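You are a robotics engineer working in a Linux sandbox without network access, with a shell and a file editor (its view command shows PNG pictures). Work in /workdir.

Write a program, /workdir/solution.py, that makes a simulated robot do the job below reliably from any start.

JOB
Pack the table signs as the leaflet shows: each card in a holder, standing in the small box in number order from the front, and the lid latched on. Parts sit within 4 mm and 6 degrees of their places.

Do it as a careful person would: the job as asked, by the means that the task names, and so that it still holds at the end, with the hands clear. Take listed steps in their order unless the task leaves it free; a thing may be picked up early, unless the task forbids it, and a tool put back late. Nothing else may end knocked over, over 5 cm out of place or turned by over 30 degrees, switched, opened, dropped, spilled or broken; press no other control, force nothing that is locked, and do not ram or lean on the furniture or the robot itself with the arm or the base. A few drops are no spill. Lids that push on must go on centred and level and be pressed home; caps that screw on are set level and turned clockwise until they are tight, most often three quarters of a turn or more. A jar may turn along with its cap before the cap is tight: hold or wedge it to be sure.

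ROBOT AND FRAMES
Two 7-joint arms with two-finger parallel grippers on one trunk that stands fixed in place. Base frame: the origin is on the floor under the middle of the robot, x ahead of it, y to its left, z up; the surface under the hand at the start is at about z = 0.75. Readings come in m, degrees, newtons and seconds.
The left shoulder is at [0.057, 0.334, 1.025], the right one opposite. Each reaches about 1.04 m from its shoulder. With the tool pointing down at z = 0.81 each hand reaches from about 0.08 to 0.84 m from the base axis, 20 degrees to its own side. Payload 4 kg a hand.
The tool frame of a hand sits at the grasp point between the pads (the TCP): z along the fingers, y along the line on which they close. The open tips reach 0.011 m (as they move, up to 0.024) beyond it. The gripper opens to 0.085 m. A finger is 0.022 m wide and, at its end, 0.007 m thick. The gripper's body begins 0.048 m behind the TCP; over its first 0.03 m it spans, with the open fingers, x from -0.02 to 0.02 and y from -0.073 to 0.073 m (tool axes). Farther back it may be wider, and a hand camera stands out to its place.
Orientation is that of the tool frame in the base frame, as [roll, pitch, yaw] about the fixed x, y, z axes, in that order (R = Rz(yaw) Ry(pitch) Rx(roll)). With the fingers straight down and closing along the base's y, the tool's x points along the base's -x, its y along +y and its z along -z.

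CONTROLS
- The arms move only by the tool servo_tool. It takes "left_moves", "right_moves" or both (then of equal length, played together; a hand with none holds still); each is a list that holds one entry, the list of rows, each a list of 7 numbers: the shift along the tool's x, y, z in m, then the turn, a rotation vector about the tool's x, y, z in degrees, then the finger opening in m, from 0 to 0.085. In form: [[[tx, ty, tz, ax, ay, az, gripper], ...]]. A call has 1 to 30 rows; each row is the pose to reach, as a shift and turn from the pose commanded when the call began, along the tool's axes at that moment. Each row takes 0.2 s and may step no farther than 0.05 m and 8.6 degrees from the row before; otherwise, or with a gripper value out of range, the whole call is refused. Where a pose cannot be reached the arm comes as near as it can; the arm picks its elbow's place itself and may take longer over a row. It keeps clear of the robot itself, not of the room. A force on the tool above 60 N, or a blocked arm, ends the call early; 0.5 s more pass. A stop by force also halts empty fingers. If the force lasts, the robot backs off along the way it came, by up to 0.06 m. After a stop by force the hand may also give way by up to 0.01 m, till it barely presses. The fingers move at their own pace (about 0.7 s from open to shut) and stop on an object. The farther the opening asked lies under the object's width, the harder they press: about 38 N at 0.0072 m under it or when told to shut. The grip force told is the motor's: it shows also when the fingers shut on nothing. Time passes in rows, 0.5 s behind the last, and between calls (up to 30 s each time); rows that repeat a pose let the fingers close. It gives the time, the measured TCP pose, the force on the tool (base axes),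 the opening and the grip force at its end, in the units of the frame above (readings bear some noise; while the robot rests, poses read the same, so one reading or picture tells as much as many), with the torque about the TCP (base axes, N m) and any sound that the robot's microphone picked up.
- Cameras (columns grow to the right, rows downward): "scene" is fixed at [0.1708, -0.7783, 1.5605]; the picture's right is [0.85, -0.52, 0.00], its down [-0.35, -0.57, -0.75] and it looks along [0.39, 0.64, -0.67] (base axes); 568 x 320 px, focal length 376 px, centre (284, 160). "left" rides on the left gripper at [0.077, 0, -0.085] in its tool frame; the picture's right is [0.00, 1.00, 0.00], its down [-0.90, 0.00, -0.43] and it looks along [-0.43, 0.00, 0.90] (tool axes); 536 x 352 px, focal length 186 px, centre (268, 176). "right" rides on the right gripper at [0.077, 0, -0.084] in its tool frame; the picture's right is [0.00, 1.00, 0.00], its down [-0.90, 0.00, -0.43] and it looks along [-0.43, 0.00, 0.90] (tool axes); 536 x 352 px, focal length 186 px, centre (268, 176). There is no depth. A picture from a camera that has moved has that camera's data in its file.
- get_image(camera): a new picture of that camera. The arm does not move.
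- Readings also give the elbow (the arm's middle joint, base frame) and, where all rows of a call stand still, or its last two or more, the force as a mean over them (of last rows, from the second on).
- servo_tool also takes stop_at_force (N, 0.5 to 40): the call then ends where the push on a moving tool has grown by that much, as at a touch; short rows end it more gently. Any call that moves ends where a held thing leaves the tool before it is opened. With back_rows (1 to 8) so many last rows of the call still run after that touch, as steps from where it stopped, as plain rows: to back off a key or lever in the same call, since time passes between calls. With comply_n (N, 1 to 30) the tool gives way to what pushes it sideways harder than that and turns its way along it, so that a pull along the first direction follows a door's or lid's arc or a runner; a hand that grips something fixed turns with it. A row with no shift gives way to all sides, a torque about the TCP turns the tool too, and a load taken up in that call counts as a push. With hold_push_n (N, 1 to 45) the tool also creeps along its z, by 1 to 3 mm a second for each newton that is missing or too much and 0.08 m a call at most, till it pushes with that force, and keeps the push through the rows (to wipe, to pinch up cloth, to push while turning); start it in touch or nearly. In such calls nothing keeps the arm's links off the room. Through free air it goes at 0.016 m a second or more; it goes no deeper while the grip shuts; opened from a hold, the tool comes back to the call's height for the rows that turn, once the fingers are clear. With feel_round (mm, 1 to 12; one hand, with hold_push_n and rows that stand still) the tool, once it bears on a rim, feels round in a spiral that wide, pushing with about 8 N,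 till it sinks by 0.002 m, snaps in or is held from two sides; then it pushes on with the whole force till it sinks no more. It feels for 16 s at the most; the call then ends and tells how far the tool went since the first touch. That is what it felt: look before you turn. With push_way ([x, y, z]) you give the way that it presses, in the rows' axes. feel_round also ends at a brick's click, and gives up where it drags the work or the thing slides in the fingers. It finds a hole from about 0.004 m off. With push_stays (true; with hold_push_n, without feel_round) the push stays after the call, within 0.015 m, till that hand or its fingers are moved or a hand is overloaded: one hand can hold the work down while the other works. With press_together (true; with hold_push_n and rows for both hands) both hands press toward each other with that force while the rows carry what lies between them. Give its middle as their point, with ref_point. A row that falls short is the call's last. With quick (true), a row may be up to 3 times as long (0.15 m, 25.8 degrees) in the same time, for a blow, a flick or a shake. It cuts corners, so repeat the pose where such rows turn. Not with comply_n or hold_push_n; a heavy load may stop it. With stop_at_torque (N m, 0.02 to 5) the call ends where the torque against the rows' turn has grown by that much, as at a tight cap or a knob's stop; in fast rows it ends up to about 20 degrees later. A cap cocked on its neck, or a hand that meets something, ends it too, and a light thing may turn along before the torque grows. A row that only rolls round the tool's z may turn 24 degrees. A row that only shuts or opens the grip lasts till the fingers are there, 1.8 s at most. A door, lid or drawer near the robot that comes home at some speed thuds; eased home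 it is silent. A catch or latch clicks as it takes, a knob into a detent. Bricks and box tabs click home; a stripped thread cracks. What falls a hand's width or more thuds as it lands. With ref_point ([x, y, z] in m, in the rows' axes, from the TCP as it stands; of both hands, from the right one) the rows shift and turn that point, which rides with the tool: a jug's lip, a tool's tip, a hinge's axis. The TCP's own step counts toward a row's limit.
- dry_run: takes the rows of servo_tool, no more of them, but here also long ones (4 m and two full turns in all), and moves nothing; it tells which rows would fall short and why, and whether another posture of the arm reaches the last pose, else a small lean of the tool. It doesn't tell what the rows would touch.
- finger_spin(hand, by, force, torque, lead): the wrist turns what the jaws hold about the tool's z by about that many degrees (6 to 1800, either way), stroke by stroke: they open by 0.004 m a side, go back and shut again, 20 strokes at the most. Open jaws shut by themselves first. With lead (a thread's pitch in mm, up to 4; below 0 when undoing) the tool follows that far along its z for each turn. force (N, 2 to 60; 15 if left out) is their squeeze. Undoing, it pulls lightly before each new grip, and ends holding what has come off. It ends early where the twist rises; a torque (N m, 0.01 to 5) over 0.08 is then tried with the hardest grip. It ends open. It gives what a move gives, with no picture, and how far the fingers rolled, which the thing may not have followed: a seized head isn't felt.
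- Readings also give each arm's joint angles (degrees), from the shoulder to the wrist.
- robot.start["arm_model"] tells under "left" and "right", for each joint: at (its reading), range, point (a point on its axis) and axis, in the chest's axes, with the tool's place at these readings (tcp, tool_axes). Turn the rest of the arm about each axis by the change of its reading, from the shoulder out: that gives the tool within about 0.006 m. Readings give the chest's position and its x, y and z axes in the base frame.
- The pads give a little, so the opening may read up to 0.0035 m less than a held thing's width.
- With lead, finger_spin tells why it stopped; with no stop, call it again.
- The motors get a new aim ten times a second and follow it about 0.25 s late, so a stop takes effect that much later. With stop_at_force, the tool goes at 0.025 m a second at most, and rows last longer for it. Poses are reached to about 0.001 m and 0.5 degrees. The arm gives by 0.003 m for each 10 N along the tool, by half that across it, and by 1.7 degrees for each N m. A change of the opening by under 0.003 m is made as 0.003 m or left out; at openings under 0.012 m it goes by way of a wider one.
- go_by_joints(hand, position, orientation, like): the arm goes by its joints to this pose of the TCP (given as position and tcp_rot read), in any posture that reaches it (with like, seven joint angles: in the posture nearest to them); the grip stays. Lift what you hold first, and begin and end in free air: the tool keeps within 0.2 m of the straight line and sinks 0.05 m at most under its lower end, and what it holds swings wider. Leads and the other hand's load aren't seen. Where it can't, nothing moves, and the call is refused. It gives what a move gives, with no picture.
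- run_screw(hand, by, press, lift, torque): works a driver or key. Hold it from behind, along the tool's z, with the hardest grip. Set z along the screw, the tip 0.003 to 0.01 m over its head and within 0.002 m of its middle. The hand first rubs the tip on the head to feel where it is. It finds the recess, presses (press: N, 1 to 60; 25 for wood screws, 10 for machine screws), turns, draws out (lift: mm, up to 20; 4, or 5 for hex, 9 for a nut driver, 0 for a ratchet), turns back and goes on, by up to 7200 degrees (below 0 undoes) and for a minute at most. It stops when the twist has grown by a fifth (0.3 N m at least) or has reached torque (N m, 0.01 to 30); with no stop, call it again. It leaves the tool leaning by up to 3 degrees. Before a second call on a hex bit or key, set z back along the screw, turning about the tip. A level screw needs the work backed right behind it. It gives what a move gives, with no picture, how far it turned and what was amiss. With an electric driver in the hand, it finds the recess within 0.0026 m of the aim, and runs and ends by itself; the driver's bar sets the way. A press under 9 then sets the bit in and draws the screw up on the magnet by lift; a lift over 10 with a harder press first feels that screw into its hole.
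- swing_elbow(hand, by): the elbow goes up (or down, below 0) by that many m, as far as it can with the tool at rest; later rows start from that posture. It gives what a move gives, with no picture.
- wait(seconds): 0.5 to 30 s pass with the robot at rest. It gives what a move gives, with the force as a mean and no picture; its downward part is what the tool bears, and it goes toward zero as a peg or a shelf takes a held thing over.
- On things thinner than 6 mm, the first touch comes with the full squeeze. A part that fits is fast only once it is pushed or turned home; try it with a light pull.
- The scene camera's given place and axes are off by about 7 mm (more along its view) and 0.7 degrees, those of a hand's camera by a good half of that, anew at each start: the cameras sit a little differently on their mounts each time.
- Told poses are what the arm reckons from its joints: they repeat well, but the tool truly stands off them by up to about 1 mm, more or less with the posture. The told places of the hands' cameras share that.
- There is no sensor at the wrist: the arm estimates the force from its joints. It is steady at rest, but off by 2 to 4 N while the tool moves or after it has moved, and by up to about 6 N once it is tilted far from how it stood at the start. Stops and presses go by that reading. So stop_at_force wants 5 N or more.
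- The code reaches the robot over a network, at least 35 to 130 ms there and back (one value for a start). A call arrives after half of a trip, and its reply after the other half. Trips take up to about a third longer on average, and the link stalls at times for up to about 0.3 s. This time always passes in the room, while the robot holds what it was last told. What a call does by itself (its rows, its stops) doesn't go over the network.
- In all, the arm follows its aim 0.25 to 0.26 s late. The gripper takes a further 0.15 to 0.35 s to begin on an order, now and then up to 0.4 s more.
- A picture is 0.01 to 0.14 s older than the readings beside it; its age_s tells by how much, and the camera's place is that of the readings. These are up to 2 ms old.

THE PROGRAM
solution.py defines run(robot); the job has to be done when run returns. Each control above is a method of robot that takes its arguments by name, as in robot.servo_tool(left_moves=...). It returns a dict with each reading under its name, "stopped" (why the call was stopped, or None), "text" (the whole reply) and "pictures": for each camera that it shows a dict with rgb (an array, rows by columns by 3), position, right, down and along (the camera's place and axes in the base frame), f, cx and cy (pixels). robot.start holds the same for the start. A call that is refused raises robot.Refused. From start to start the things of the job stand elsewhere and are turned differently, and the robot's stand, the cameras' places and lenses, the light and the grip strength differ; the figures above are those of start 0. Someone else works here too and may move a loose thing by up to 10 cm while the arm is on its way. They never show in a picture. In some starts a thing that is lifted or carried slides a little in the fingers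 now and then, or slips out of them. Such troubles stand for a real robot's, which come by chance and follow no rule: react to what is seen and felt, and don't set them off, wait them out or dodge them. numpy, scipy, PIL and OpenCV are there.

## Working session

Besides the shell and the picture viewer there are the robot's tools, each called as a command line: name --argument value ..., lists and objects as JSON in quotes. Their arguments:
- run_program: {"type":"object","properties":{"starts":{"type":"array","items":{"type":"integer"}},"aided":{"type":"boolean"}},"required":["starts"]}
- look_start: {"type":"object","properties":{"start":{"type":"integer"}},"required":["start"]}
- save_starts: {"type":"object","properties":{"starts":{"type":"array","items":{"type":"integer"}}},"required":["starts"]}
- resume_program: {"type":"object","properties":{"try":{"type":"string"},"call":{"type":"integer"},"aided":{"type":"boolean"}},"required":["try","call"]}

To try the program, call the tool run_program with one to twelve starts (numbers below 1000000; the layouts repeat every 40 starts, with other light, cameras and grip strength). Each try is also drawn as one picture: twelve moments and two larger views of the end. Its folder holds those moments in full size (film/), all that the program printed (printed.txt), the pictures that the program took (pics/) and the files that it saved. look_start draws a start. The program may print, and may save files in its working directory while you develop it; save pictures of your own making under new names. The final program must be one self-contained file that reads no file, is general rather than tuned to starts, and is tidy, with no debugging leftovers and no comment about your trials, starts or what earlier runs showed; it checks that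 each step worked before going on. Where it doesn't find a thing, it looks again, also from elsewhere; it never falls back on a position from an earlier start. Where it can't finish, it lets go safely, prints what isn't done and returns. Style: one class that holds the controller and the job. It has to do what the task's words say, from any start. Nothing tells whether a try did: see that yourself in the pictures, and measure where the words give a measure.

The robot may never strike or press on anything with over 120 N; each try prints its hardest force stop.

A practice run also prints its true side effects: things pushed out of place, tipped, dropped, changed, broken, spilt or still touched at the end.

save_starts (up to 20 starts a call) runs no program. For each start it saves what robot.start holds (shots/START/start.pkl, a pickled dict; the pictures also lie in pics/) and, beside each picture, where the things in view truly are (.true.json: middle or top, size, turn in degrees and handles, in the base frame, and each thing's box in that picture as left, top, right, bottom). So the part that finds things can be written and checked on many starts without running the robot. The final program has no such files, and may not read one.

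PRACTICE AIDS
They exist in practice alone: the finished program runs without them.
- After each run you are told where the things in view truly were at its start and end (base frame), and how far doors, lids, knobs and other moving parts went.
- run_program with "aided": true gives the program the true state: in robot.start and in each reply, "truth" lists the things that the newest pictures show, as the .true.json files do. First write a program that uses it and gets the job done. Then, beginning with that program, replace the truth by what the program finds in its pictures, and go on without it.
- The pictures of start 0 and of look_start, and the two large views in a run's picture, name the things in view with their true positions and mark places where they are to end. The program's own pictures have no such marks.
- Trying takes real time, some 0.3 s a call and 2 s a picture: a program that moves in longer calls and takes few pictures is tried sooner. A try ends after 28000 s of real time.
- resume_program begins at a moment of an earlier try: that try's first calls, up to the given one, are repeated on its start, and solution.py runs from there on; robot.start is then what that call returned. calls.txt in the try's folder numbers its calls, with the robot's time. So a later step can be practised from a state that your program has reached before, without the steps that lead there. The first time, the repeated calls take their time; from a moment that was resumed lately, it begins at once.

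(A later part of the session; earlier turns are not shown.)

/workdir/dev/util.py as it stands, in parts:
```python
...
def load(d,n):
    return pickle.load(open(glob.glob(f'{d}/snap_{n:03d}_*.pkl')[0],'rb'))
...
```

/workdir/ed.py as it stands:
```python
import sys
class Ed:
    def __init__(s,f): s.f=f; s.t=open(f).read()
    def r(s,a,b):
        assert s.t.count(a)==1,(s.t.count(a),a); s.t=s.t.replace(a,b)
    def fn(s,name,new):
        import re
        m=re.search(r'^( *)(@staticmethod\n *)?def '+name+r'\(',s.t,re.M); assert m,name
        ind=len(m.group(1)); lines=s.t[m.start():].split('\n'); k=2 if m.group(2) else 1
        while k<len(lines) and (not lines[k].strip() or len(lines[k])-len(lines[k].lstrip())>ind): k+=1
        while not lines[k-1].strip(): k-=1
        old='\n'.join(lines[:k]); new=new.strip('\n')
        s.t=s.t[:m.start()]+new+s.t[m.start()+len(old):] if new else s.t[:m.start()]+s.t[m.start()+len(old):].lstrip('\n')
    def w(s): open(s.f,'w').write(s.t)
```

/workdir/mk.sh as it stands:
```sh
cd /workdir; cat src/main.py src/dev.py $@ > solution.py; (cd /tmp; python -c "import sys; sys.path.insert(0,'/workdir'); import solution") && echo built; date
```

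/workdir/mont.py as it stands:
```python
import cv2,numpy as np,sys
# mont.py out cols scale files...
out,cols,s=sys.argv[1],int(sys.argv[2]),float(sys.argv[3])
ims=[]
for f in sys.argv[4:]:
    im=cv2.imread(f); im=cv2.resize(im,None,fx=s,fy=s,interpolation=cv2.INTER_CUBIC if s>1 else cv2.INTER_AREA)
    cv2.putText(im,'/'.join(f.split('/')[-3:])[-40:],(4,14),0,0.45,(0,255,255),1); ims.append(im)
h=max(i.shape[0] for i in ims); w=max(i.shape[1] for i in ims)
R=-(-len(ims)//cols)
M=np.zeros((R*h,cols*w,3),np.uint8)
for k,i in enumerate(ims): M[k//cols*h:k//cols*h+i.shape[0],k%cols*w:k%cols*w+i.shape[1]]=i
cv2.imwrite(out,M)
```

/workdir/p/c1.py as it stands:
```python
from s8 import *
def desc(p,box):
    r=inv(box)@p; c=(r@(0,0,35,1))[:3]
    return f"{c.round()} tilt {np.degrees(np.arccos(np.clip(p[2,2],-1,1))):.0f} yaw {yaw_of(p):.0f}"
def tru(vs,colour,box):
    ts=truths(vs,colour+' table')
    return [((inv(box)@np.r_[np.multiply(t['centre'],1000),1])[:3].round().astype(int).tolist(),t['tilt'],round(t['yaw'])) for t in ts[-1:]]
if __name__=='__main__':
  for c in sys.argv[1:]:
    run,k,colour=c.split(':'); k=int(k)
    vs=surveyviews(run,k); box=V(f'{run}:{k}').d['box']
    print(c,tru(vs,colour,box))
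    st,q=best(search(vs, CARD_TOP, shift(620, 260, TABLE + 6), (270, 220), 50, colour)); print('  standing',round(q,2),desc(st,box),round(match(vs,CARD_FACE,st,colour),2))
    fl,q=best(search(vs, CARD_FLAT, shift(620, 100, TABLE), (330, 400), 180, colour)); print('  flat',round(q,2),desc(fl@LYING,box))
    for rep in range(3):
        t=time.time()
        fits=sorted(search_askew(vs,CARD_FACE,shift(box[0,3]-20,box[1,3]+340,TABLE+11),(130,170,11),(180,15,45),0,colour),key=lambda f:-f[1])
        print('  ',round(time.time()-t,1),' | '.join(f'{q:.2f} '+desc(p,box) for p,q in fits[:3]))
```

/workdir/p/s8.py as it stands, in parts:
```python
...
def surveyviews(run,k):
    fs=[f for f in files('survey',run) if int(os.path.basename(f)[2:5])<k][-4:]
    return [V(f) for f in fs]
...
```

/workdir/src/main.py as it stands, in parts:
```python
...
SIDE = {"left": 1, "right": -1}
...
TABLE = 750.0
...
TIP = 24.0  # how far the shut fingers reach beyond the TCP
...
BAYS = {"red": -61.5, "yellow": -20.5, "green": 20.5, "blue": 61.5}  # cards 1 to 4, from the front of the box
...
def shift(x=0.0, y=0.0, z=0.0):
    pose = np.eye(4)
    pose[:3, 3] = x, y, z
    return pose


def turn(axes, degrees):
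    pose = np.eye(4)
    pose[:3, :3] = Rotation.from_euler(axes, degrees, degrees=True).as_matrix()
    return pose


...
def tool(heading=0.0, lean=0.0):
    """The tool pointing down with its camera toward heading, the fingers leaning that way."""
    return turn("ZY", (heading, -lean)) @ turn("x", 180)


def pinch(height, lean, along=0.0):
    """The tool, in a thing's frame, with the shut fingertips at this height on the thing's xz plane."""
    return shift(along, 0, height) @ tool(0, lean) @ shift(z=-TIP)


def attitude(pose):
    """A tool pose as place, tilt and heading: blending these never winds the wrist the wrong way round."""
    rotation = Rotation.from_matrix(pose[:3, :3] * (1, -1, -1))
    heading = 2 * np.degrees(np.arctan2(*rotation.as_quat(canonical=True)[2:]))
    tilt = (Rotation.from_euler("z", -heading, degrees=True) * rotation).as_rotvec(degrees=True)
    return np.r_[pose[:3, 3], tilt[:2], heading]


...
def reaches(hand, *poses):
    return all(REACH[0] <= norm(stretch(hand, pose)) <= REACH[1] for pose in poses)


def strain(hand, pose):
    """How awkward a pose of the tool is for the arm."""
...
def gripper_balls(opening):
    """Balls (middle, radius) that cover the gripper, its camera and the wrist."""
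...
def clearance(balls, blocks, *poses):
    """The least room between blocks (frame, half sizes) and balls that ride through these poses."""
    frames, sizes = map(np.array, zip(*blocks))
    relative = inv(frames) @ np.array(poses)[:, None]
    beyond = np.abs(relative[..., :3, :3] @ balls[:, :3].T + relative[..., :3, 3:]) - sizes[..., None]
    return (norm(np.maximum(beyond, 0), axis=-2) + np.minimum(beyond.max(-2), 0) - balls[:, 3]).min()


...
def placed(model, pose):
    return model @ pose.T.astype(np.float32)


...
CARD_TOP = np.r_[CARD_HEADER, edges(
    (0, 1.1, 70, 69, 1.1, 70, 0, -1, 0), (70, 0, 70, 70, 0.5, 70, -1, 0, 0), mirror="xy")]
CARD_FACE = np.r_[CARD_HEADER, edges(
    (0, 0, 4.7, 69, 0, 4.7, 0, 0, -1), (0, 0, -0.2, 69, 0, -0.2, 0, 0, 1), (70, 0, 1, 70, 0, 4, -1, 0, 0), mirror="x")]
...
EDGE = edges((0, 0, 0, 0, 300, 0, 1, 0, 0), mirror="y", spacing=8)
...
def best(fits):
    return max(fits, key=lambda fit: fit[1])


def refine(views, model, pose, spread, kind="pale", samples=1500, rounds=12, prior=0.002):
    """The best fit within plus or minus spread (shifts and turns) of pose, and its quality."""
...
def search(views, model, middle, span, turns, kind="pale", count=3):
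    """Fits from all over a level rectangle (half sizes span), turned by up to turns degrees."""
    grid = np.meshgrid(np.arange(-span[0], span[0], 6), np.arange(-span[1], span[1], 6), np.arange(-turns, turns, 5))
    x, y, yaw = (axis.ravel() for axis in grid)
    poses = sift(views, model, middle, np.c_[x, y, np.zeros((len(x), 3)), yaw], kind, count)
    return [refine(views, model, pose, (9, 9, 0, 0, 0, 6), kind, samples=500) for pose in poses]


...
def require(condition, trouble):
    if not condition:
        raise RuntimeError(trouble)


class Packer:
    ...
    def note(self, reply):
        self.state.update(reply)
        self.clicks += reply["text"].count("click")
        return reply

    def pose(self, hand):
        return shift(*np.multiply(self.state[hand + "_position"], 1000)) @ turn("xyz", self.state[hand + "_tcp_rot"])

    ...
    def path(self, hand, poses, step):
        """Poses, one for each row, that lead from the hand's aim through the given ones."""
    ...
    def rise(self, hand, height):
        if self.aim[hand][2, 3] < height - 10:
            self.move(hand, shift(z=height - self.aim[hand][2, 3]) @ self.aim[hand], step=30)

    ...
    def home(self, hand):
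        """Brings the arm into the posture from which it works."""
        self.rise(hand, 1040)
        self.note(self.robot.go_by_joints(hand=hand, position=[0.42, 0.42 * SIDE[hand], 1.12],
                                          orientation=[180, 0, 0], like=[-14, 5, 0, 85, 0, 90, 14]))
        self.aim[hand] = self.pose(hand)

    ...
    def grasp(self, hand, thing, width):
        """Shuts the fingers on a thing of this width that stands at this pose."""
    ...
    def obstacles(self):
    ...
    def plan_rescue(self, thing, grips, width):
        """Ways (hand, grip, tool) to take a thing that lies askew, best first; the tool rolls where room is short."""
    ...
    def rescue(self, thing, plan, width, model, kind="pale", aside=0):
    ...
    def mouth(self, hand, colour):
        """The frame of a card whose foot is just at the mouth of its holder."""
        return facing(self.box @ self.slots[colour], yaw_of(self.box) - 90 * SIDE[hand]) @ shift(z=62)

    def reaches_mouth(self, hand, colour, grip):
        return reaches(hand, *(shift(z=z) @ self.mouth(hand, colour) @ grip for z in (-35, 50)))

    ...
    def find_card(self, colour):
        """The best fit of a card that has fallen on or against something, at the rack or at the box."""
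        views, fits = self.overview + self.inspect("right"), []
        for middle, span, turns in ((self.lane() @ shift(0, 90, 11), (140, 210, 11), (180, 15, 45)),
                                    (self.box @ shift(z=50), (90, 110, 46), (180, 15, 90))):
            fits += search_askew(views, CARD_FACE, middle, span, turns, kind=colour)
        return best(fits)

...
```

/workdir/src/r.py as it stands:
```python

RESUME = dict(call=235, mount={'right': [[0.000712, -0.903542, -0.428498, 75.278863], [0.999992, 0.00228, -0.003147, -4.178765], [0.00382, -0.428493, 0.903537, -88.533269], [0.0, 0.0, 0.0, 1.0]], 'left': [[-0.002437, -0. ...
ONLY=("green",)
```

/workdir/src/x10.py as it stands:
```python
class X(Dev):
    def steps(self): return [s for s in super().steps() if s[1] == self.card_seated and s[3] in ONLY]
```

resume_program --try "054_start10" --call 235 --aided true

```text
start 10: the program crashed; ended at 542 s after 43 calls; force stops 0; side effects: sign card is still touched; picture: runs/055_start10/film.png
truly, at the start (base frame, m): small clear box middle [0.637, -0.207, 0.797], turned -96.0 degrees; lid with the black handle middle [0.617, -0.466, 0.769], turned 91.0 degrees; acrylic sign holder middle [0.495, 0.044, 0.781], turned -87.0 degrees; red table card middle [0.589, 0.212, 0.791], turned 3.0 degrees; acrylic sign holder middle [0.59, 0.025, 0.781], turned -88.0 degrees; yellow table card middle [0.592, 0.152, 0.791], turned 3.0 degrees; acrylic sign holder middle [0.676, 0.041, 0.781], turned -83.0 degrees; green table card middle [0.588, 0.241, 0.791], turned 3.0 degrees; acrylic sign holder middle [0.784, 0.066, 0.781], turned -104.0 degrees; blue table card middle [0.591, 0.178, 0.791], turned 3.0 degrees; card rack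 middle [0.59, 0.195, 0.76], turned 3.0 degrees; right latch of the small box middle [0.625, -0.32, 0.81], turned to 158.0 degrees (shut 0.0, open 158.0); left latch of the small box middle [0.65, -0.094, 0.81], turned to 158.0 degrees (shut 0.0, open 158.0); marker pack middle [0.565, 0.335, 0.759], turned -3.0 degrees
truly, at the end (base frame, m): small clear box middle [0.637, -0.207, 0.797], turned -96.0 degrees; lid with the black handle middle [0.617, -0.466, 0.769], turned 91.0 degrees; acrylic sign holder middle [0.617, -0.204, 0.785], turned -96.0 degrees; red table card middle [0.576, -0.201, 0.793], turned -97.0 degrees; acrylic sign holder middle [0.698, -0.213, 0.785], turned -96.0 degrees; yellow table card middle [0.616, -0.203, 0.793], turned -96.0 degrees; acrylic sign holder middle [0.577, -0.201, 0.785], turned -97.0 degrees; green table card middle [0.62, 0.008, 0.902], turned 15.0 degrees; acrylic sign holder middle [0.657, -0.209, 0.785], turned -96.0 degrees; blue table card middle [0.589, 0.184, 0.791], turned 3.0 degrees; card rack middle [0.589, 0.202, 0.76], turned 3.0 degrees; left latch of the small box middle [0.65, -0.094, 0.81], turned to 157.8 degrees (shut 0.0, open 158.0); marker pack middle [0.565, 0.335, 0.759], turned -3.0 degrees; red timer middle [0.715, 0.335, 0.759], turned -95.0 degrees; brown kit box inner wall middle [0.64, 0.431, 0.751], turned to -0.0 degrees (shut 90.0, open 0.0); right latch of the small box middle [0.625, -0.32, 0.81], turned to 157.8 degrees (shut 0.0, open 158.0)
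truly, parts that move: right latch of the small box turns from 0 (shut) to 158 (open) degrees: 158 at the start, 157.8 to 158 on the way, 157.8 at the end; left latch of the small box turns from 0 (shut) to 158 (open) degrees: 158 at the start, 157.8 to 158 on the way, 157.8 at the end; brown kit box left front ear turns from 90 (shut) to 0 (open) degrees: -0 at the start, -0 to -0 on the way, -0 at the end; brown kit box left side turns from 90 (shut) to 0 (open) degrees: 0 at the start, 0 to 0 on the way, 0 at the end; brown kit box inner wall turns from 90 (shut) to 0 (open) degrees: -0 at the start, -0 to -0 on the way, -0 at the end; brown kit box wall top turns from 90 (shut) to 0 (open) degrees: -0 at the start, -0 to -0 on the way, -0 at the end; brown kit box front wall turns from 90 (shut) to 0 (open) degrees: -0 at the start, -0 to -0 on the way, -0 at the end
  (call 239, picture 0)
  askew 0.45 [-95, 394, 54] 28 true [([-94, 393, 52], 25)] call 252 picture 6
  rescue [-95.2 396.1  50.7] [27.8 -0.1  2.8] left [543.3 176.5 835.2  28.3 -18.5  -2.1] call 252 picture 6
Trouble: what has fallen is not where it was seen.
  (call 255, picture 7)
  askew 0.44 [-95, 394, 54] 28 true [([-95, 393, 52], 25)] call 269 picture 13
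  rescue [-95.3 396.   50.8] [27.8 -0.   2.7] right [552.2 174.3 851.7   7.8  -0.    2.7] call 269 picture 13
Traceback (most recent call last):
  File "solution.py", line 1337, in run
    try: d.run()
         ~~~~~^^
  File "solution.py", line 1222, in run
    if not self.persist(*step):
           ~~~~~~~~~~~~^^^^^^^
  File "solution.py", line 1199, in persist
    act(*what)
    ~~~^^^^^^^
  File "solution.py", line 1049, in insert_card
    self.measure_card(hand, colour)
    ~~~~~~~~~~~~~~~~~^^^^^^^^^^^^^^
  File "solution.py", line 1026, in measure_card
    slid, _ = refine(views, placed(CARD_FACE, inv(pads) @ guess), pads, (18, 0, 18, 0, 45, 0), colour, 15000)
              ~~~~~~^^^^^^^^^^^^^^^^^^^^^^^^^^^^^^^^^^^^^^^^^^^^^^^^^^^^^^^^^^^^^^^^^^^^^^^^^^^^^^^^^^^^^^^^^
TypeError: logged() takes from 4 to 5 positional arguments but 6 were given
```

```bash
cd /workdir; cat > /tmp/e1.py <<'E'
import sys; sys.path.insert(0,'/workdir')
from ed import Ed
e=Ed('/workdir/src/main.py')
e.r('''        slid, _ = refine(views, placed(CARD_FACE, inv(pads) @ guess), pads, (18, 0, 18, 0, 45, 0), colour, 15000)
        seen, quality = refine(views, CARD_FACE, slid @ inv(pads) @ guess, (4, 4, 4, 0, 3, 0), colour)
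''','''        card = inv(pads) @ guess
        slid, _ = refine(views, placed(CARD_FACE, card), pads, (18, 0, 18, 0, 45, 0), colour, samples=15000)
        seen, quality = refine(views, CARD_FACE, slid @ card, (4, 4, 4, 0, 3, 0), colour)
''')
e.r("self.rescue(upright, plans[0], 1.6, placed(CARD_FACE, inv(upright) @ card), colour)","self.rescue(upright, plans[0], 1.6, CARD_TOP, colour)")
e.w()
E
python /tmp/e1.py; sh mk.sh src/r.py src/x10.py; cat runs/055_start10/log.txt | cut -c1-200; python mont.py v/a.png 2 1.3 runs/055_start10/v_007*.png runs/055_start10/v_01[45]*.png
```

```text
built
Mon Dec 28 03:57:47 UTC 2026
SURVEY call 239 t 427.4 picture 1
  4 survey        EDGE      bright q 1.09 step [ 0.5  0.   0.   0.   0.  -0.2]
  6 card_seated   BOX       pale   q 0.74 step [-0.   0.1 -0.4  0.   0.   0. ] err [-0.  -0.  -0.4] yaw -0.3 tilt 0
  6 card_seated   CARD_TOP  green  q 0.00 step [-1.2  1.9  6.6  0.  -1.4 -0.6] err [-393.8 -118.2    6.4] yaw -10.1 tilt 25
  7 rescue        ?         green  q 0.22 step [ 1.6  2.8 -0.1  2.   0.2 -0.3] err [1.4 3.6 0.8] yaw -0.3 tilt 25
SURVEY call 255 t 478.0 picture 8
 11 survey        EDGE      bright q 1.08 step [ 0.7  0.   0.   0.   0.  -0. ]
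 13 card_seated   BOX       pale   q 0.73 step [ 0.1 -0.  -0.   0.   0.  -0. ] err [ 0.   0.2 -0. ] yaw -0.4 tilt 0
 13 card_seated   CARD_TOP  green  q 0.00 step [-0.9 -1.7 11.8 -0.  -0.6  0.6] err [-395.  -114.5    6.7] yaw -9.0 tilt 25
 14 rescue        ?         green  q 0.39 step [-0.4 -0.5  3.  -0.1 -1.   0.4] err [-0.6  1.9  4.3] yaw -0.4 tilt 25
    shut right 2.0 call 274
```

resume_program --try "054_start10" --call 235 --aided true

```text
start 10: the program ran to its end; ended at 865 s after 167 calls; force stops 0; side effects: none; picture: runs/056_start10/film.png
truly, at the start (base frame, m): small clear box middle [0.637, -0.207, 0.797], turned -96.0 degrees; lid with the black handle middle [0.617, -0.466, 0.769], turned 91.0 degrees; acrylic sign holder middle [0.495, 0.044, 0.781], turned -87.0 degrees; red table card middle [0.589, 0.212, 0.791], turned 3.0 degrees; acrylic sign holder middle [0.59, 0.025, 0.781], turned -88.0 degrees; yellow table card middle [0.592, 0.152, 0.791], turned 3.0 degrees; acrylic sign holder middle [0.676, 0.041, 0.781], turned -83.0 degrees; green table card middle [0.588, 0.241, 0.791], turned 3.0 degrees; acrylic sign holder middle [0.784, 0.066, 0.781], turned -104.0 degrees; blue table card middle [0.591, 0.178, 0.791], turned 3.0 degrees; card rack middle [0.59, 0.195, 0.76], turned 3.0 degrees; right latch of the small box middle [0.625, -0.32, 0.81], turned to 158.0 degrees (shut 0.0, open 158.0); left latch of the small box middle [0.65, -0.094, 0.81], turned to 158.0 degrees (shut 0.0, open 158.0); marker pack middle [0.565, 0.335, 0.759], turned -3.0 degrees
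truly, at the end (base frame, m): small clear box middle [0.637, -0.207, 0.797], turned -96.0 degrees; lid with the black handle middle [0.617, -0.466, 0.769], turned 91.0 degrees; acrylic sign holder middle [0.617, -0.204, 0.785], turned -96.0 degrees; red table card middle [0.576, -0.201, 0.793], turned -97.0 degrees; acrylic sign holder middle [0.698, -0.213, 0.785], turned -96.0 degrees; yellow table card middle [0.616, -0.203, 0.793], turned -96.0 degrees; acrylic sign holder middle [0.577, -0.201, 0.785], turned -97.0 degrees; green table card middle [0.586, 0.167, 0.8], turned -2.0 degrees; acrylic sign holder middle [0.657, -0.209, 0.785], turned -96.0 degrees; blue table card middle [0.59, 0.154, 0.791], turned -2.0 degrees; brown kit box left front ear middle [0.517, 0.491, 0.751], turned to -0.0 degrees (shut 90.0, open 0.0); brown kit box left side middle [0.517, 0.613, 0.751], turned to 0.0 degrees (shut 90.0, open 0.0); marker pack middle [0.565, 0.335, 0.759], turned -3.0 degrees; right latch of the small box middle [0.625, -0.32, 0.81], turned to 157.8 degrees (shut 0.0, open 158.0); brown kit box front wall middle [0.64, 0.49, 0.751], turned to -0.0 degrees (shut 90.0, open 0.0); brown kit box wall top middle [0.64, 0.46, 0.751], turned to -0.0 degrees (shut 90.0, open 0.0)
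truly, parts that move: right latch of the small box turns from 0 (shut) to 158 (open) degrees: 158 at the start, 157.8 to 158 on the way, 157.8 at the end; left latch of the small box turns from 0 (shut) to 158 (open) degrees: 158 at the start, 157.8 to 158 on the way, 157.8 at the end; brown kit box inner wall turns from 90 (shut) to 0 (open) degrees: -0 at the start, -0 to -0 on the way, -0 at the end; brown kit box wall top turns from 90 (shut) to 0 (open) degrees: -0 at the start, -0 to -0 on the way, -0 at the end; brown kit box left side turns from 90 (shut) to 0 (open) degrees: 0 at the start, 0 to 0 on the way, 0 at the end; brown kit box front wall turns from 90 (shut) to 0 (open) degrees: -0 at the start, -0 to -0 on the way, -0 at the end; brown kit box left front ear turns from 90 (shut) to 0 (open) degrees: -0 at the start, -0 to -0 on the way, -0 at the end
  (call 239, picture 0)
  askew 0.44 [-94, 394, 54] 28 true [([-94, 393, 52], 25)] call 252 picture 6
  rescue [-94.5 396.   50.7] [27.8 -0.3  2.8] left [543.5 176.5 835.4  28.3 -18.6  -2.1] call 252 picture 6
Trouble: the left hand did not get a proper grip.
  (call 260, picture 7)
  askew 0.31 [-98, 404, 50] 34 true [([-97, 403, 47], 32)] call 274 picture 13
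Trouble: the green card is not to be seen.
  (call 274, picture 13)
  askew 0.42 [-97, 403, 50] 33 true [([-96, 403, 47], 32)] call 287 picture 19
  rescue [-97.  405.2  46.9] [33.1  0.1  2.2] left [543.1 182.1 844.8   4.6 -16.6  -8.4] call 287 picture 19
Trouble: the left hand did not get a proper grip.
  (call 295, picture 20)
  askew 0.38 [-94, 399, 51] 26 true [([-94, 398, 49], 24)] call 309 picture 26
  rescue [-93.6 400.8  47.8] [26.3 -0.4 -2. ] left [551.6 185.2 849.   -3.7  -0.4  -2. ] call 309 picture 26
Trouble: the left hand did not get a proper grip.
  (call 317, picture 27)
  askew 0.32 [-93, 393, 52] 22 true [([-94, 392, 49], 19)] call 331 picture 33
Trouble: the green card is not to be seen.
  (call 331, picture 33)
  askew 0.45 [-93, 392, 52] 21 true [([-94, 392, 49], 19)] call 344 picture 39
  rescue [-93.3 393.9  48.5] [21.4 -0.3 -1.9] left [551.9 180.5 851.2   1.4  -0.3  -1.9] call 344 picture 39
Trouble: something is in the way of the right hand.
  (call 359, picture 41)
  MISS survey left [-2.5 -4.4  3.5  0.4 -0.3 -0.4] [ 505.  350. 1060.   -0.  -22.   -0.] [ -1.   4.   4. 104.  -2.  50.   5.] call 361
Trouble: something is in the way of the right hand.
  (call 376, picture 46)
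  MISS survey left [-2.9 -3.   1.4  0.6 -0.3  0.3] [ 570.  330. 1050.   -0.  -30.  -20.] [-28.  12. -23. 102. -11.  41.  33.] call 378
Trouble: something is in the way of the right hand.
Not done: the green card is not in its holder, nor is what comes after that.
  MISS park right [ 1.3  0.2 -4.4 -0.5 -0.2 -0.4] [ 440. -490. 1010.   -0.  -10.   30.] [-80.  45. -94.  98.  43.  78.  12.] call 395
  MISS put_back left [-0.6 -4.3  4.8  0.2 -0.4  0.1] [551.5 180.2 894.3   1.5  -0.7  -1.8] [ 10.  37. -13.  86.  11.  59. -24.] call 397
  high touch put_back 19.0 call 398
t 865.4 calls 402 pictures 51
```

```bash
cd /workdir; grep -v "EDGE\|card_seated" runs/056_start10/log.txt | cut -c1-200; python mont.py v/a.png 3 1.2 runs/056_start10/v_007*.png runs/056_start10/v_020*.png runs/056_start10/v_040*.png runs/056_start10/v_041*.png runs/056_start10/v_046*.png runs/056_start10/v_051*.png
```

```text
SURVEY call 239 t 427.4 picture 1
  7 rescue        CARD_TOP  green  q 0.66 step [-0.4  2.8 -0.5  2.   0.7 -0.1] err [0.  3.7 0.7] yaw 0.0 tilt 25
    shut left 7.0 call 258
SURVEY call 260 t 489.6 picture 8
SURVEY call 274 t 512.9 picture 14
 20 rescue        CARD_TOP  green  q 0.62 step [-0.3 -2.7 -3.  -2.   0.   0.4] err [-0.5  0.6 -0.7] yaw 0.5 tilt 32
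    shut left 4.7 call 293
SURVEY call 295 t 587.2 picture 21
 27 rescue        CARD_TOP  green  q 0.62 step [ 0.  -2.7 -3.  -2.   0.3 -0.2] err [ 0.7  0.4 -1.4] yaw -0.1 tilt 24
    shut left 3.1 call 315
SURVEY call 317 t 646.6 picture 28
SURVEY call 331 t 670.0 picture 34
 40 rescue        CARD_TOP  green  q 0.59 step [-0.1 -2.3 -3.  -2.  -0.1 -0.3] err [ 0.5  0.5 -0.4] yaw -0.2 tilt 19
    shut left 2.3 call 350
 41 measure_card  ?         green  q 0.87 step [-0.  -0.   2.3  0.  -0.3  0. ] err [-34.9   0.4  -2.8] yaw 0.2 tilt 1
 41 measure_card  CARD_FACE green  q 0.89 step [-0.2  1.1 -0.7  0.   0.2 -0. ] err [ 0.5  0.7 -0.9] yaw 0.1 tilt 1
    call 358 t 766.8 approach [] stopped in row 5 (right hand): the force on the tool changed by as muc
SURVEY call 359 t 768.2 picture 42
 46 measure_card  ?         green  q 0.92 step [-0.3  0.  -0.7 -0.   0.1  0. ] err [-34.3   0.4  -6.5] yaw 0.1 tilt 0
 46 measure_card  CARD_FACE green  q 0.93 step [ 0.1  0.5 -0.4  0.  -0.   0. ] err [ 1.   0.2 -0.1] yaw 0.0 tilt 0
    call 375 t 806.7 approach [] stopped in row 5 (right hand): the force on the tool changed by as muc
SURVEY call 376 t 808.1 picture 47
 51 measure_card  ?         green  q 0.90 step [-0.3  0.  -0.1 -0.   0.1 -0. ] err [-35.   -0.3  -5.5] yaw 0.1 tilt 0
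 51 measure_card  CARD_FACE green  q 0.91 step [ 0.2  0.7 -0.7  0.   0.   0. ] err [ 0.2  1.  -1. ] yaw 0.0 tilt 0
    call 392 t 844.5 approach [] stopped in row 5 (right hand): the force on the tool changed by as muc
    call 398 t 859.0 set_down [] stopped in row 9 (left hand): the force on the tool changed by as much
    set down [-0.1  3.2 18.9  0.2  0.1  0.3]
```

View /workdir/v/a.png

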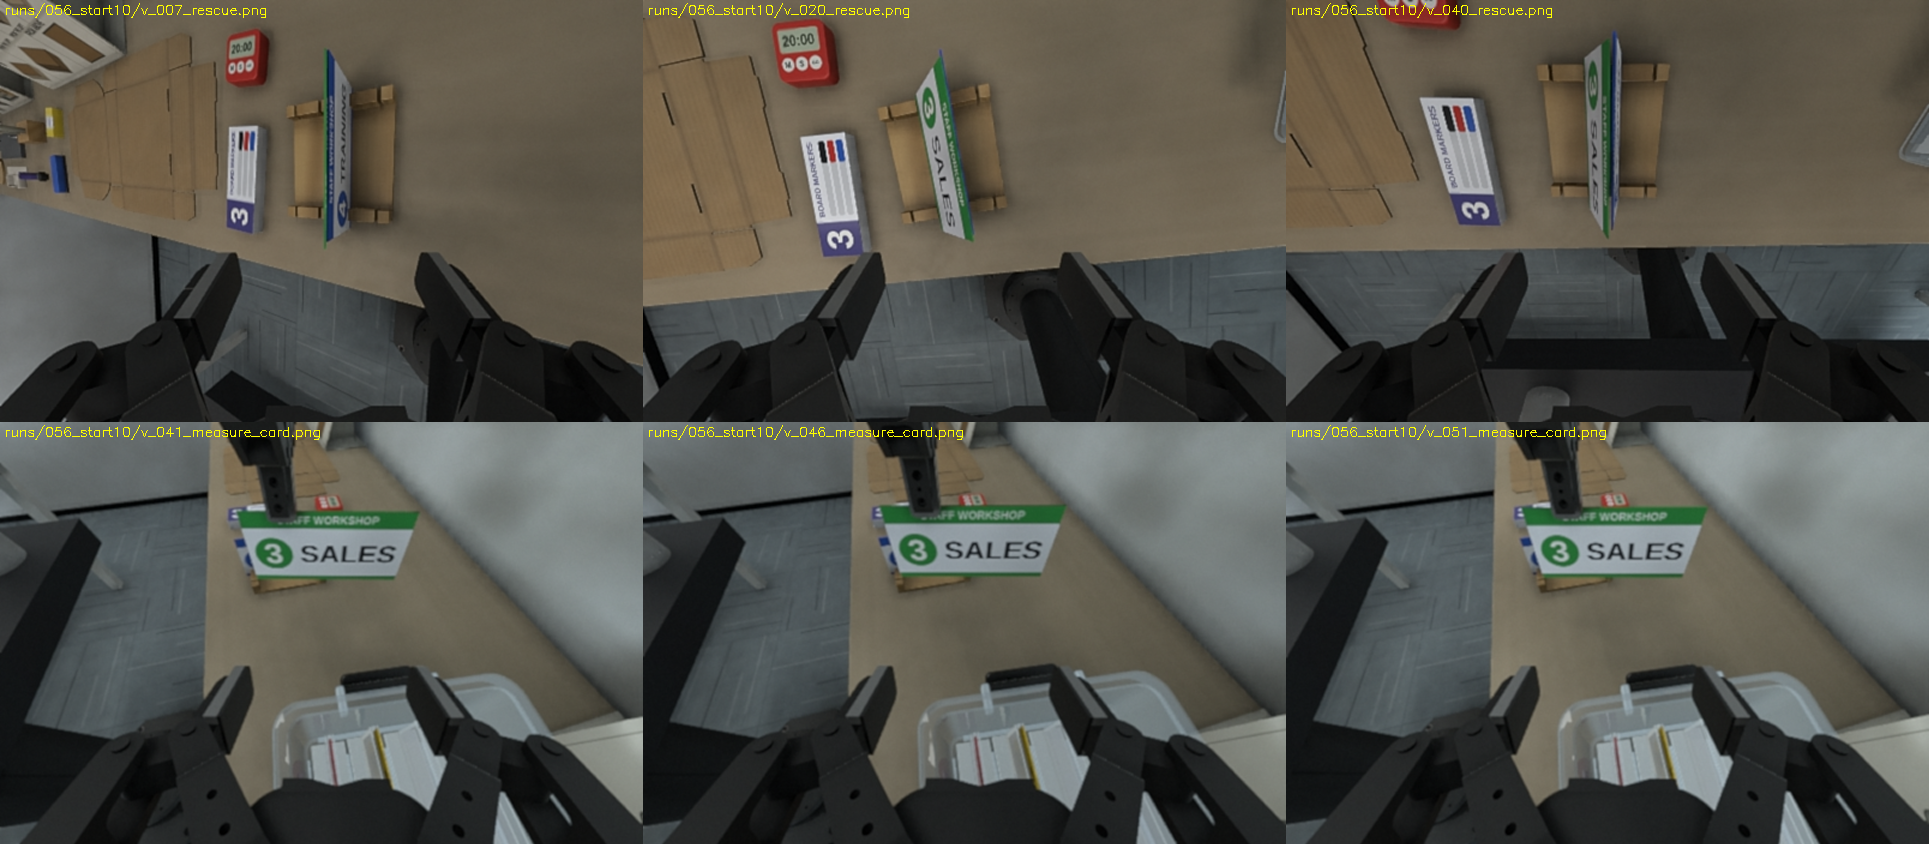

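```bash
cd /workdir; cat > /tmp/e1.py <<'E'
import sys; sys.path.insert(0,'/workdir')
from ed import Ed
e=Ed('/workdir/src/main.py')
e.r('''                room = clearance(balls, blocks, *way)
''','''                room = min(clearance(balls, blocks, *way), clearance(gripper_balls(width), blocks, around))
''')
e.r('''        grips = [(height + abs(lean - 20) / 3 + abs(along + 35) / 5, turn("z", end) @ pinch(height, lean, along))
                 for end, height, lean, along in product((0, 180), (48, 56, 63), (0, 20, 35), (-55, -35, -15))]
''','''        grips = [(cost, turn("z", end) @ pinch(*grip)) for end in (0, 180) for cost, *grip in CARD_GRIPS]
''')
e.r('''VIEWPOINTS = (''','''CARD_GRIPS = (  # for a fallen card: cost, then height, lean and place along it of the fingertips
    (0, 48, 25, -45), (8, 48, 0, -55), (10, 56, 20, -50), (15, 56, 0, -55), (25, 63, 0, -55), (20, 30, 40, -60),
    (20, 18, 50, -60), (20, 18, 65, -58))
VIEWPOINTS = (''')
e.r('''        return reaches(hand, *(shift(z=z) @ self.mouth(hand, colour) @ grip for z in (-35, 50)))
''','''        high = (grip @ (0, 0, TIP, 1))[2] > 38
        return high and reaches(hand, *(shift(z=z) @ self.mouth(hand, colour) @ grip for z in (-35, 50)))
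''')
e.r("if quality > 0.36 and (guess is None","if quality > 0.28 and (guess is None")
e.r('''        grips = [pinch(47, lean, -0.75 * lean) for lean in (10, 20, 30, 40)]
        grips = [grip for grip in grips if reaches("left", guess @ grip, guess @ grip @ shift(z=-40))]
        require(grips, f"the {colour} card is out of reach")
        grip = next((grip for grip in grips if self.reaches_mouth("left", colour, grip)), grips[-1])
''','''        direct = [pinch(47, lean, -0.75 * lean) for lean in (10, 20, 30, 40)]
        grips = [grip for grip in direct if self.reaches_mouth("left", colour, grip)]
        grips += [pinch(47, lean, lean - 70) for lean in (40, 30, 20, 10)]  # these leave room for the other hand
        grip = next((grip for grip in grips if reaches("left", guess @ grip, guess @ grip @ shift(z=-40))), None)
        require(grip is not None, f"the {colour} card is out of reach")
''')
e.r("pinch(50, 38, -30)","pinch(50, 44, -42)")
e.w()
E
python /tmp/e1.py; sh mk.sh src/r.py src/x10.py; cd p; cat > c2.py <<'E'
from c1 import *
class P(Packer):
    def __init__(s, run, k):
        s.vs=[V(f'{run}:{k-1}'),V(f'{run}:{k}')]
        s.overview=surveyviews(run,k); s.box=s.vs[1].d['box']
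        s.edge,_=refine(s.overview, EDGE, shift(450, 0, TABLE), (170, 0, 0, 0, 0, 3), "bright", samples=4000)
        s.headroom=0; s.aim={"left":shift(440,490,1010)@tool(-30,10),"right":shift(550,-200,950)@tool(90,22)}; s.cards={}; s.held={}; s.slots=dict(s.vs[0].d['slots']); s.holders=[]
        for colour in BAYS:
            card, quality = best(search(s.overview, CARD_TOP, shift(620, 260, TABLE + 6), (270, 220), 50, colour))
            if quality > 0.27: s.cards[colour] = card
    def inspect(s,hand): return s.vs
if __name__=='__main__':
  for c in sys.argv[1:]:
    run,k,colour=c.split(':'); p=P(run,int(k)); card,q=p.find_card(colour); p.cards.pop(colour,None)
    print(c,tru(p.overview+p.vs,colour,p.box),round(q,2),desc(card,p.box),{k:desc(v,p.box) for k,v in p.cards.items()})
    upright = card if card[2, 2] > 0 else card @ shift(z=70) @ turn("x", 180)
    for cost,*g in CARD_GRIPS:
        pl=p.plan_rescue(upright,[(cost,turn('z',e)@pinch(*g)) for e in (0,180)],1.6)
        if pl:
            h,grip,a=pl[0]; b=p.obstacles()
            print('  ',cost,g,h,attitude(a),'strain',round(strain(h,a)),'room',round(clearance(gripper_balls(15.6),b,*[a@shift(z=-z) for z in range(0,61,10)]),1),round(clearance(gripper_balls(1.6),b,a),1))
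    pl=p.plan_rescue(upright,[(cost,turn('z',e)@pinch(*g)) for e in (0,180) for cost,*g in CARD_GRIPS],1.6)
    if pl: print('   best',pl[0][0],attitude(pl[0][2]))
E
python c2.py 056_start10:6:green 056_start10:19:green 056_start10:26:green 056_start10:39:green
```

```text
built
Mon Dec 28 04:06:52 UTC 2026
056_start10:6:green [([-93, 394, 52], 25, 3)] 0.44 [-93. 395.  54.] tilt 28 yaw 3 {}
   0 [48, 25, -45] left [531.6 176.3 834.5  28.7 -23.3  -3.4] strain 20 room 176.1 184.4
   8 [48, 0, -55] right [531.8 175.3 836.5  27.8  -0.3   2.9] strain 19 room 164.0 172.8
   10 [56, 20, -50] left [528.7 172.1 842.3  28.3 -18.7  -2.1] strain 19 room 173.0 181.4
   15 [56, 0, -55] right [531.9 171.5 843.6  27.8  -0.3   2.9] strain 19 room 164.0 171.0
   25 [63, 0, -55] right [532.  168.3 849.8  27.8  -0.3   2.9] strain 19 room 164.0 169.6
   20 [30, 40, -60] left [510.9 185.3 815.5  30.  -36.9  -7.4] strain 24 room 194.8 194.8
   20 [18, 50, -60] left [507.7 192.1 802.2  31.4 -45.9 -10.3] strain 27 room 207.9 207.9
   20 [18, 65, -58] right [506.3 194.5 797.6  34.3 -59.1 -15.1] strain 36 room 230.4 230.9
   best left [531.6 176.3 834.5  28.7 -23.3  -3.4]
056_start10:19:green [([-96, 404, 47], 32, 2)] 0.42 [-96. 404.  50.] tilt 33 yaw 2 {'blue': '[-87. 384.  41.] tilt 0 yaw 3'}
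   10 [56, 20, -50] left [527.6 178.6 836.7  33.6 -17.5  -3.9] strain 21 room -7.7 -7.5
   15 [56, 0, -55] right [530.9 177.9 837.9  33.    0.2   2.1] strain 22 room -6.7 -5.8
   25 [63, 0, -55] right [531.  174.1 843.8  33.    0.2   2.1] strain 22 room -2.8 -6.8
   20 [30, 40, -60] right [510.7 201.1 814.1   9.1 -32.6 -19.4] strain 19 room -2.2 1.2
   20 [18, 50, -60] right [507.6 209.  801.7  12.7 -40.2 -25.3] strain 23 room 5.2 7.6
   20 [18, 65, -58] right [505.  205.2 794.5  40.3 -56.1 -19.3] strain 37 room 1.1 7.2
   best right [507.6 209.  801.7  12.7 -40.2 -25.3]
056_start10:26:green [([-93, 398, 49], 24, -2)] 0.38 [-93. 399.  51.] tilt 26 yaw -2 {'blue': '[-86. 382.  41.] tilt 0 yaw -2'}
   8 [48, 0, -55] left [531.9 190.1 835.4   6.3  -0.4  -2. ] strain 10 room -5.7 -7.5
   10 [56, 20, -50] left [528.4 182.7 839.8  26.9 -18.9  -6.7] strain 18 room -5.9 -7.4
   15 [56, 0, -55] left [531.6 181.9 841.2  26.3  -0.4  -2. ] strain 18 room -5.0 -6.8
   25 [63, 0, -55] left [531.4 178.8 847.4  26.3  -0.4  -2. ] strain 18 room -1.9 -3.7
   20 [30, 40, -60] right [512.1 198.9 813.6  19.9 -36.4 -15.1] strain 23 room -5.2 -3.4
   20 [18, 50, -60] right [509.4 205.6 800.2  22.1 -45.1 -18.7] strain 27 room -1.3 3.1
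   20 [18, 65, -58] right [508.  205.8 794.5  32.5 -59.8 -18.9] strain 36 room -1.3 3.8
   best right [508.  205.8 794.5  32.5 -59.8 -18.9]
056_start10:39:green [([-92, 393, 49], 19, -2)] 0.45 [-91. 394.  52.] tilt 21 yaw -2 {'blue': '[-85. 379.  41.] tilt 0 yaw -2'}
   0 [48, 25, -45] left [533.  189.8 835.   -6.2 -23.5 -12.9] strain 11 room -5.9 -7.9
   8 [48, 0, -55] left [532.1 184.2 836.8  11.4  -0.3  -1.9] strain 12 room -5.4 -6.6
   10 [56, 20, -50] left [528.8 179.6 842.2  21.8 -19.3  -5.7] strain 16 room -4.6 -6.8
   15 [56, 0, -55] left [531.9 178.9 843.6  21.4  -0.3  -1.8] strain 16 room -3.9 -7.6
   25 [63, 0, -55] left [531.8 176.4 850.1  21.4  -0.3  -1.8] strain 16 room -0.9 -1.4
   20 [30, 40, -60] left [512.  191.1 814.1  23.2 -38.3  -9.7] strain 22 room -7.6 -6.7
   20 [18, 50, -60] right [509.6 199.  800.9  16.7 -46.6 -16.3] strain 26 room -3.1 -0.1
   20 [18, 65, -58] right [508.  198.6 795.2  26.6 -61.6 -15.6] strain 35 room -3.6 0.3
   best left [531.8 176.4 850.1  21.4  -0.3  -1.8]
```

```bash
cd /workdir; cat > /tmp/e1.py <<'E'
import sys; sys.path.insert(0,'/workdir')
from ed import Ed
e=Ed('/workdir/src/main.py')
e.r('''        self.cards = {}
        for colour in BAYS:
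''','''        for colour in BAYS:
''')
e.r('''        self.grasp("left", card, 1.6)
''','''        self.grasp("left", card, 1.6)
        del self.cards[colour]
''')
e.w()
e=Ed('/workdir/src/dev.py')
e.r('''            self.held = {k''','''            self.cards = {k: np.array(v) for k, v in RESUME["cards"].items()}
            self.held = {k''')
e.w()
E
python /tmp/e1.py; cat > rs.py <<'E'
"""rs.py RUN CALL [ONLY colours]: writes src/r.py with what the program knew at that call."""
import sys, glob, pickle
sys.path.insert(0, 'src')
from main import shift, turn, BAYS
run, call = sys.argv[1], int(sys.argv[2])
ds = [pickle.load(open(f, 'rb')) for f in sorted(glob.glob(f'runs/{run}/v_*.pkl'))]
mount = {d['hand']: d['mount'].round(6).tolist() for d in ds}
past = [d for d in ds if d['call'] <= call] or ds[:1]
d = past[-1]
last = {t['name'].split()[0]: t for e in past for t in e['truth'] or [] if 'table card' in t['name']}
cards = {k: shift(t['centre'][0] * 1000, t['centre'][1] * 1000, 756) @ turn('z', t['yaw']) for k, t in last.items() if t['tilt'] < 9 and abs(t['centre'][2] - .791) < .0015 and abs(t['yaw']) < 45}
L = lambda m: {k: v.round(6).tolist() for k, v in m.items()}
open('src/r.py', 'w').write(f"\nRESUME = dict(call={call}, mount={mount}, box={None if d['box'] is None else d['box'].round(6).tolist()}, slots={L(d['slots'])}, held={L(d['held'])}, cards={L(cards)})\nONLY = {tuple(sys.argv[3:])}\n")
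print(d['tag'], d['call'], list(d['slots']), list(d['held']), list(cards))
E
python rs.py 056_start10 274 green; sh mk.sh src/r.py src/x10.py
```

```text
card_seated 274 ['blue', 'red', 'yellow', 'green'] [] ['blue']
built
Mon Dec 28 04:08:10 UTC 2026
```

resume_program --try "056_start10" --call 274 --aided true

```text
start 10: the program ran to its end; ended at 618 s after 56 calls; force stops 0; side effects: sign card is still touched; picture: runs/057_start10/film.png
truly, at the start (base frame, m): small clear box middle [0.637, -0.207, 0.797], turned -96.0 degrees; lid with the black handle middle [0.617, -0.466, 0.769], turned 91.0 degrees; acrylic sign holder middle [0.495, 0.044, 0.781], turned -87.0 degrees; red table card middle [0.589, 0.212, 0.791], turned 3.0 degrees; acrylic sign holder middle [0.59, 0.025, 0.781], turned -88.0 degrees; yellow table card middle [0.592, 0.152, 0.791], turned 3.0 degrees; acrylic sign holder middle [0.676, 0.041, 0.781], turned -83.0 degrees; green table card middle [0.588, 0.241, 0.791], turned 3.0 degrees; acrylic sign holder middle [0.784, 0.066, 0.781], turned -104.0 degrees; blue table card middle [0.591, 0.178, 0.791], turned 3.0 degrees; card rack middle [0.59, 0.195, 0.76], turned 3.0 degrees; right latch of the small box middle [0.625, -0.32, 0.81], turned to 158.0 degrees (shut 0.0, open 158.0); left latch of the small box middle [0.65, -0.094, 0.81], turned to 158.0 degrees (shut 0.0, open 158.0); marker pack middle [0.565, 0.335, 0.759], turned -3.0 degrees
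truly, at the end (base frame, m): small clear box middle [0.637, -0.207, 0.797], turned -96.0 degrees; lid with the black handle middle [0.617, -0.466, 0.769], turned 91.0 degrees; acrylic sign holder middle [0.617, -0.204, 0.785], turned -96.0 degrees; red table card middle [0.576, -0.201, 0.793], turned -97.0 degrees; acrylic sign holder middle [0.698, -0.213, 0.785], turned -96.0 degrees; yellow table card middle [0.616, -0.203, 0.793], turned -96.0 degrees; acrylic sign holder middle [0.577, -0.201, 0.785], turned -97.0 degrees; green table card middle [0.585, 0.203, 1.044], turned 3.0 degrees; acrylic sign holder middle [0.657, -0.209, 0.785], turned -96.0 degrees; blue table card middle [0.589, 0.19, 0.791], turned 3.0 degrees; brown kit box left front ear middle [0.517, 0.491, 0.751], turned to -0.0 degrees (shut 90.0, open 0.0); brown kit box left side middle [0.517, 0.613, 0.751], turned to 0.0 degrees (shut 90.0, open 0.0); card rack middle [0.59, 0.204, 0.76], turned 3.0 degrees; marker pack middle [0.565, 0.335, 0.759], turned -3.0 degrees; brown kit box front wall middle [0.64, 0.49, 0.751], turned to -0.0 degrees (shut 90.0, open 0.0); brown kit box wall top middle [0.64, 0.46, 0.751], turned to -0.0 degrees (shut 90.0, open 0.0)
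truly, parts that move: right latch of the small box turns from 0 (shut) to 158 (open) degrees: 158 at the start, 157.8 to 158 on the way, 157.8 at the end; left latch of the small box turns from 0 (shut) to 158 (open) degrees: 158 at the start, 157.8 to 158 on the way, 157.8 at the end; brown kit box inner wall turns from 90 (shut) to 0 (open) degrees: -0 at the start, -0 to -0 on the way, -0 at the end; brown kit box wall top turns from 90 (shut) to 0 (open) degrees: -0 at the start, -0 to -0 on the way, -0 at the end; brown kit box left side turns from 90 (shut) to 0 (open) degrees: 0 at the start, 0 to 0 on the way, 0 at the end; brown kit box front wall turns from 90 (shut) to 0 (open) degrees: -0 at the start, -0 to -0 on the way, -0 at the end; brown kit box left front ear turns from 90 (shut) to 0 (open) degrees: -0 at the start, -0 to -0 on the way, -0 at the end
  (call 278, picture 0)
Trouble: something is in the way of the left hand.
  (call 299, picture 8)
  askew 0.39 [-96, 400, 51] 30 true [([-96, 400, 48], 27)] call 313 picture 14
  rescue [-96.6 401.8  47.6] [29.5 -0.2  3. ] right [505.9 200.5 794.8  36.3 -58.2 -16. ] call 313 picture 14
Trouble: it found no way there; nothing moved.
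  (call 321, picture 15)
Trouble: it found no way there; nothing moved.
  (call 321, picture 15)
Trouble: it found no way there; nothing moved.
  (call 321, picture 15)
Trouble: it found no way there; nothing moved.
  (call 321, picture 15)
Trouble: it found no way there; nothing moved.
  (call 321, picture 15)
Trouble: it found no way there; nothing moved.
  (call 321, picture 15)
Trouble: it found no way there; nothing moved.
Not done: the green card is not in its holder, nor is what comes after that.
Trouble: it found no way there; nothing moved.
Trouble: it found no way there; nothing moved.
t 617.2 calls 321 pictures 15
```

```bash
cd /workdir; grep -v "EDGE" runs/057_start10/log.txt | cut -c1-200; tail -12 runs/057_start10/joints.txt; tail -3 runs/057_start10/calls.txt | cut -c1-300; python mont.py v/a.png 3 1.2 runs/057_start10/v_007*.png runs/057_start10/v_008*.png runs/057_start10/v_015*.png
```

```text
SURVEY call 278 t 522.5 picture 1
  6 card_seated   BOX       pale   q 0.71 step [ 0.  -0.1 -0.2  0.   0.  -0. ] err [-0.   0.2 -0.2] yaw -0.3 tilt 0
  6 card_seated   CARD_TOP  green  q 0.00 step [-1.2 -1.   4.7  0.  -1.7  0.3] err [-405.2 -117.6   12.8] yaw -8.3 tilt 32
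  7 take_card     CARD_TOP  green  q 0.73 step [-0. -0.  0.  0.  0. -0.] err [ -0.9 -16.5  -6. ] yaw 0.5 tilt 32
  8 take_card     CARD_TOP  green  q 0.67 step [ 1.1 -0.3  0.   0.   0.   0. ] err [  0.1 -16.8  -6. ] yaw 0.5 tilt 32
    call 298 t 559.2 approach [] stopped in row 4 (left hand): the force on the tool changed by as much
SURVEY call 299 t 560.4 picture 9
 14 card_seated   BOX       pale   q 0.70 step [-0. -0.  0.  0.  0. -0.] err [0.  0.3 0. ] yaw -0.4 tilt 0
 14 card_seated   CARD_TOP  green  q 0.00 step [-0.9 -0.5  0.4  0.  -2.   0.1] err [-401.6 -117.6    9.2] yaw -9.5 tilt 27
 15 rescue        CARD_TOP  green  q 0.46 step [-2.8  1.8 -1.6  2.   0.6  0.3] err [-2.7  2.4  0.7] yaw 0.6 tilt 27
    shut right 1.6 call 318
SURVEY call 321 t 617.2 picture 16
SURVEY call 321 t 617.2 picture 16
SURVEY call 321 t 617.2 picture 16
SURVEY call 321 t 617.2 picture 16
SURVEY call 321 t 617.2 picture 16
SURVEY call 321 t 617.2 picture 16
310 card_seated [-36  13  -8 100  -8  62  62] [-24  58 -56  65  26  67  64]
311 card_seated
312 card_seated [-36  13  -8 100  -8  62  62] [-32  52 -59  82  25  59  61]
313 card_seated
314 rescue [-36  13  -8 100  -8  62  62] [ 62  63 -22 104 -61 -77  -9]
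315 rescue
316 rescue [-36  13  -8 100  -8  62  62] [ 62  63 -22 104 -61 -77  -9]
317 approach [-36  13  -8 100  -8  62  62] [ 57  67 -19  96 -56 -71  -5]
318 grasp [-36  13  -8 100  -8  62  62] [ 57  67 -19  96 -56 -72  -5]
319 rescue [-36  13  -8 100  -8  62  62] [ 55  54 -22  99 -63 -68   5]
320 measure_card [-36  13  -8 100  -8  62  62] [ 55  51 -23  99 -65 -66   8]
321 home [-36  13  -8 100  -8  62  62] [ 54  39 -25  95 -75 -62  23]
319 614.3 s servo_tool
320 615.1 s servo_tool
321 617.2 s servo_tool
```

View /workdir/v/a.png

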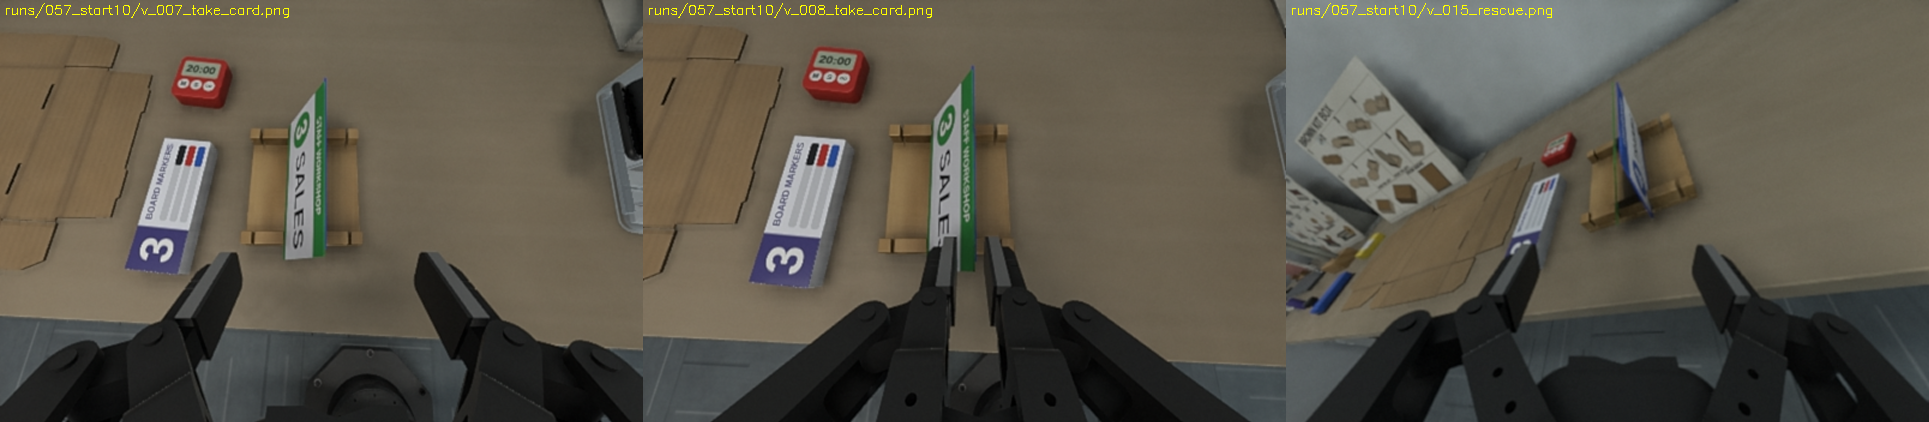

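```bash
cd /workdir; cat > /tmp/e1.py <<'E'
import sys; sys.path.insert(0,'/workdir')
from ed import Ed
e=Ed('/workdir/src/main.py')
e.fn('home','''    def home(self, hand):
        """Brings the arm into the posture from which it works, on its own side or else nearer by."""
        self.rise(hand, 1040)
        for x, y, z in ((0.42, 0.42, 1.12), (0.48, 0.15, 1.1), (0.5, -0.05, 1.05), (0.5, 0.3, 1.0)):
            with suppress(self.robot.Refused):
                self.note(self.robot.go_by_joints(hand=hand, position=[x, y * SIDE[hand], z], orientation=[180, 0, 0],
                                                  like=[-14, 5, 0, 85, 0, 90, 14]))
                self.aim[hand] = self.pose(hand)
                return
''')
e.r("from itertools import","from contextlib import suppress\nfrom itertools import")
e.w()
E
python /tmp/e1.py; python rs.py 057_start10 321 green; python - <<'E'
import sys; sys.path.insert(0,'/workdir/src')
from main import *
s=open('/workdir/src/r.py').read()
s=s.replace("held={}", "held="+str({'right':inv(pinch(18,65,-58)).round(6).tolist()}))
open('/workdir/src/r.py','w').write(s)
E
sh mk.sh src/r.py src/x10.py
```

```text
rescue 315 ['blue', 'red', 'yellow', 'green'] [] ['blue']
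built
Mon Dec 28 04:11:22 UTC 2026
```

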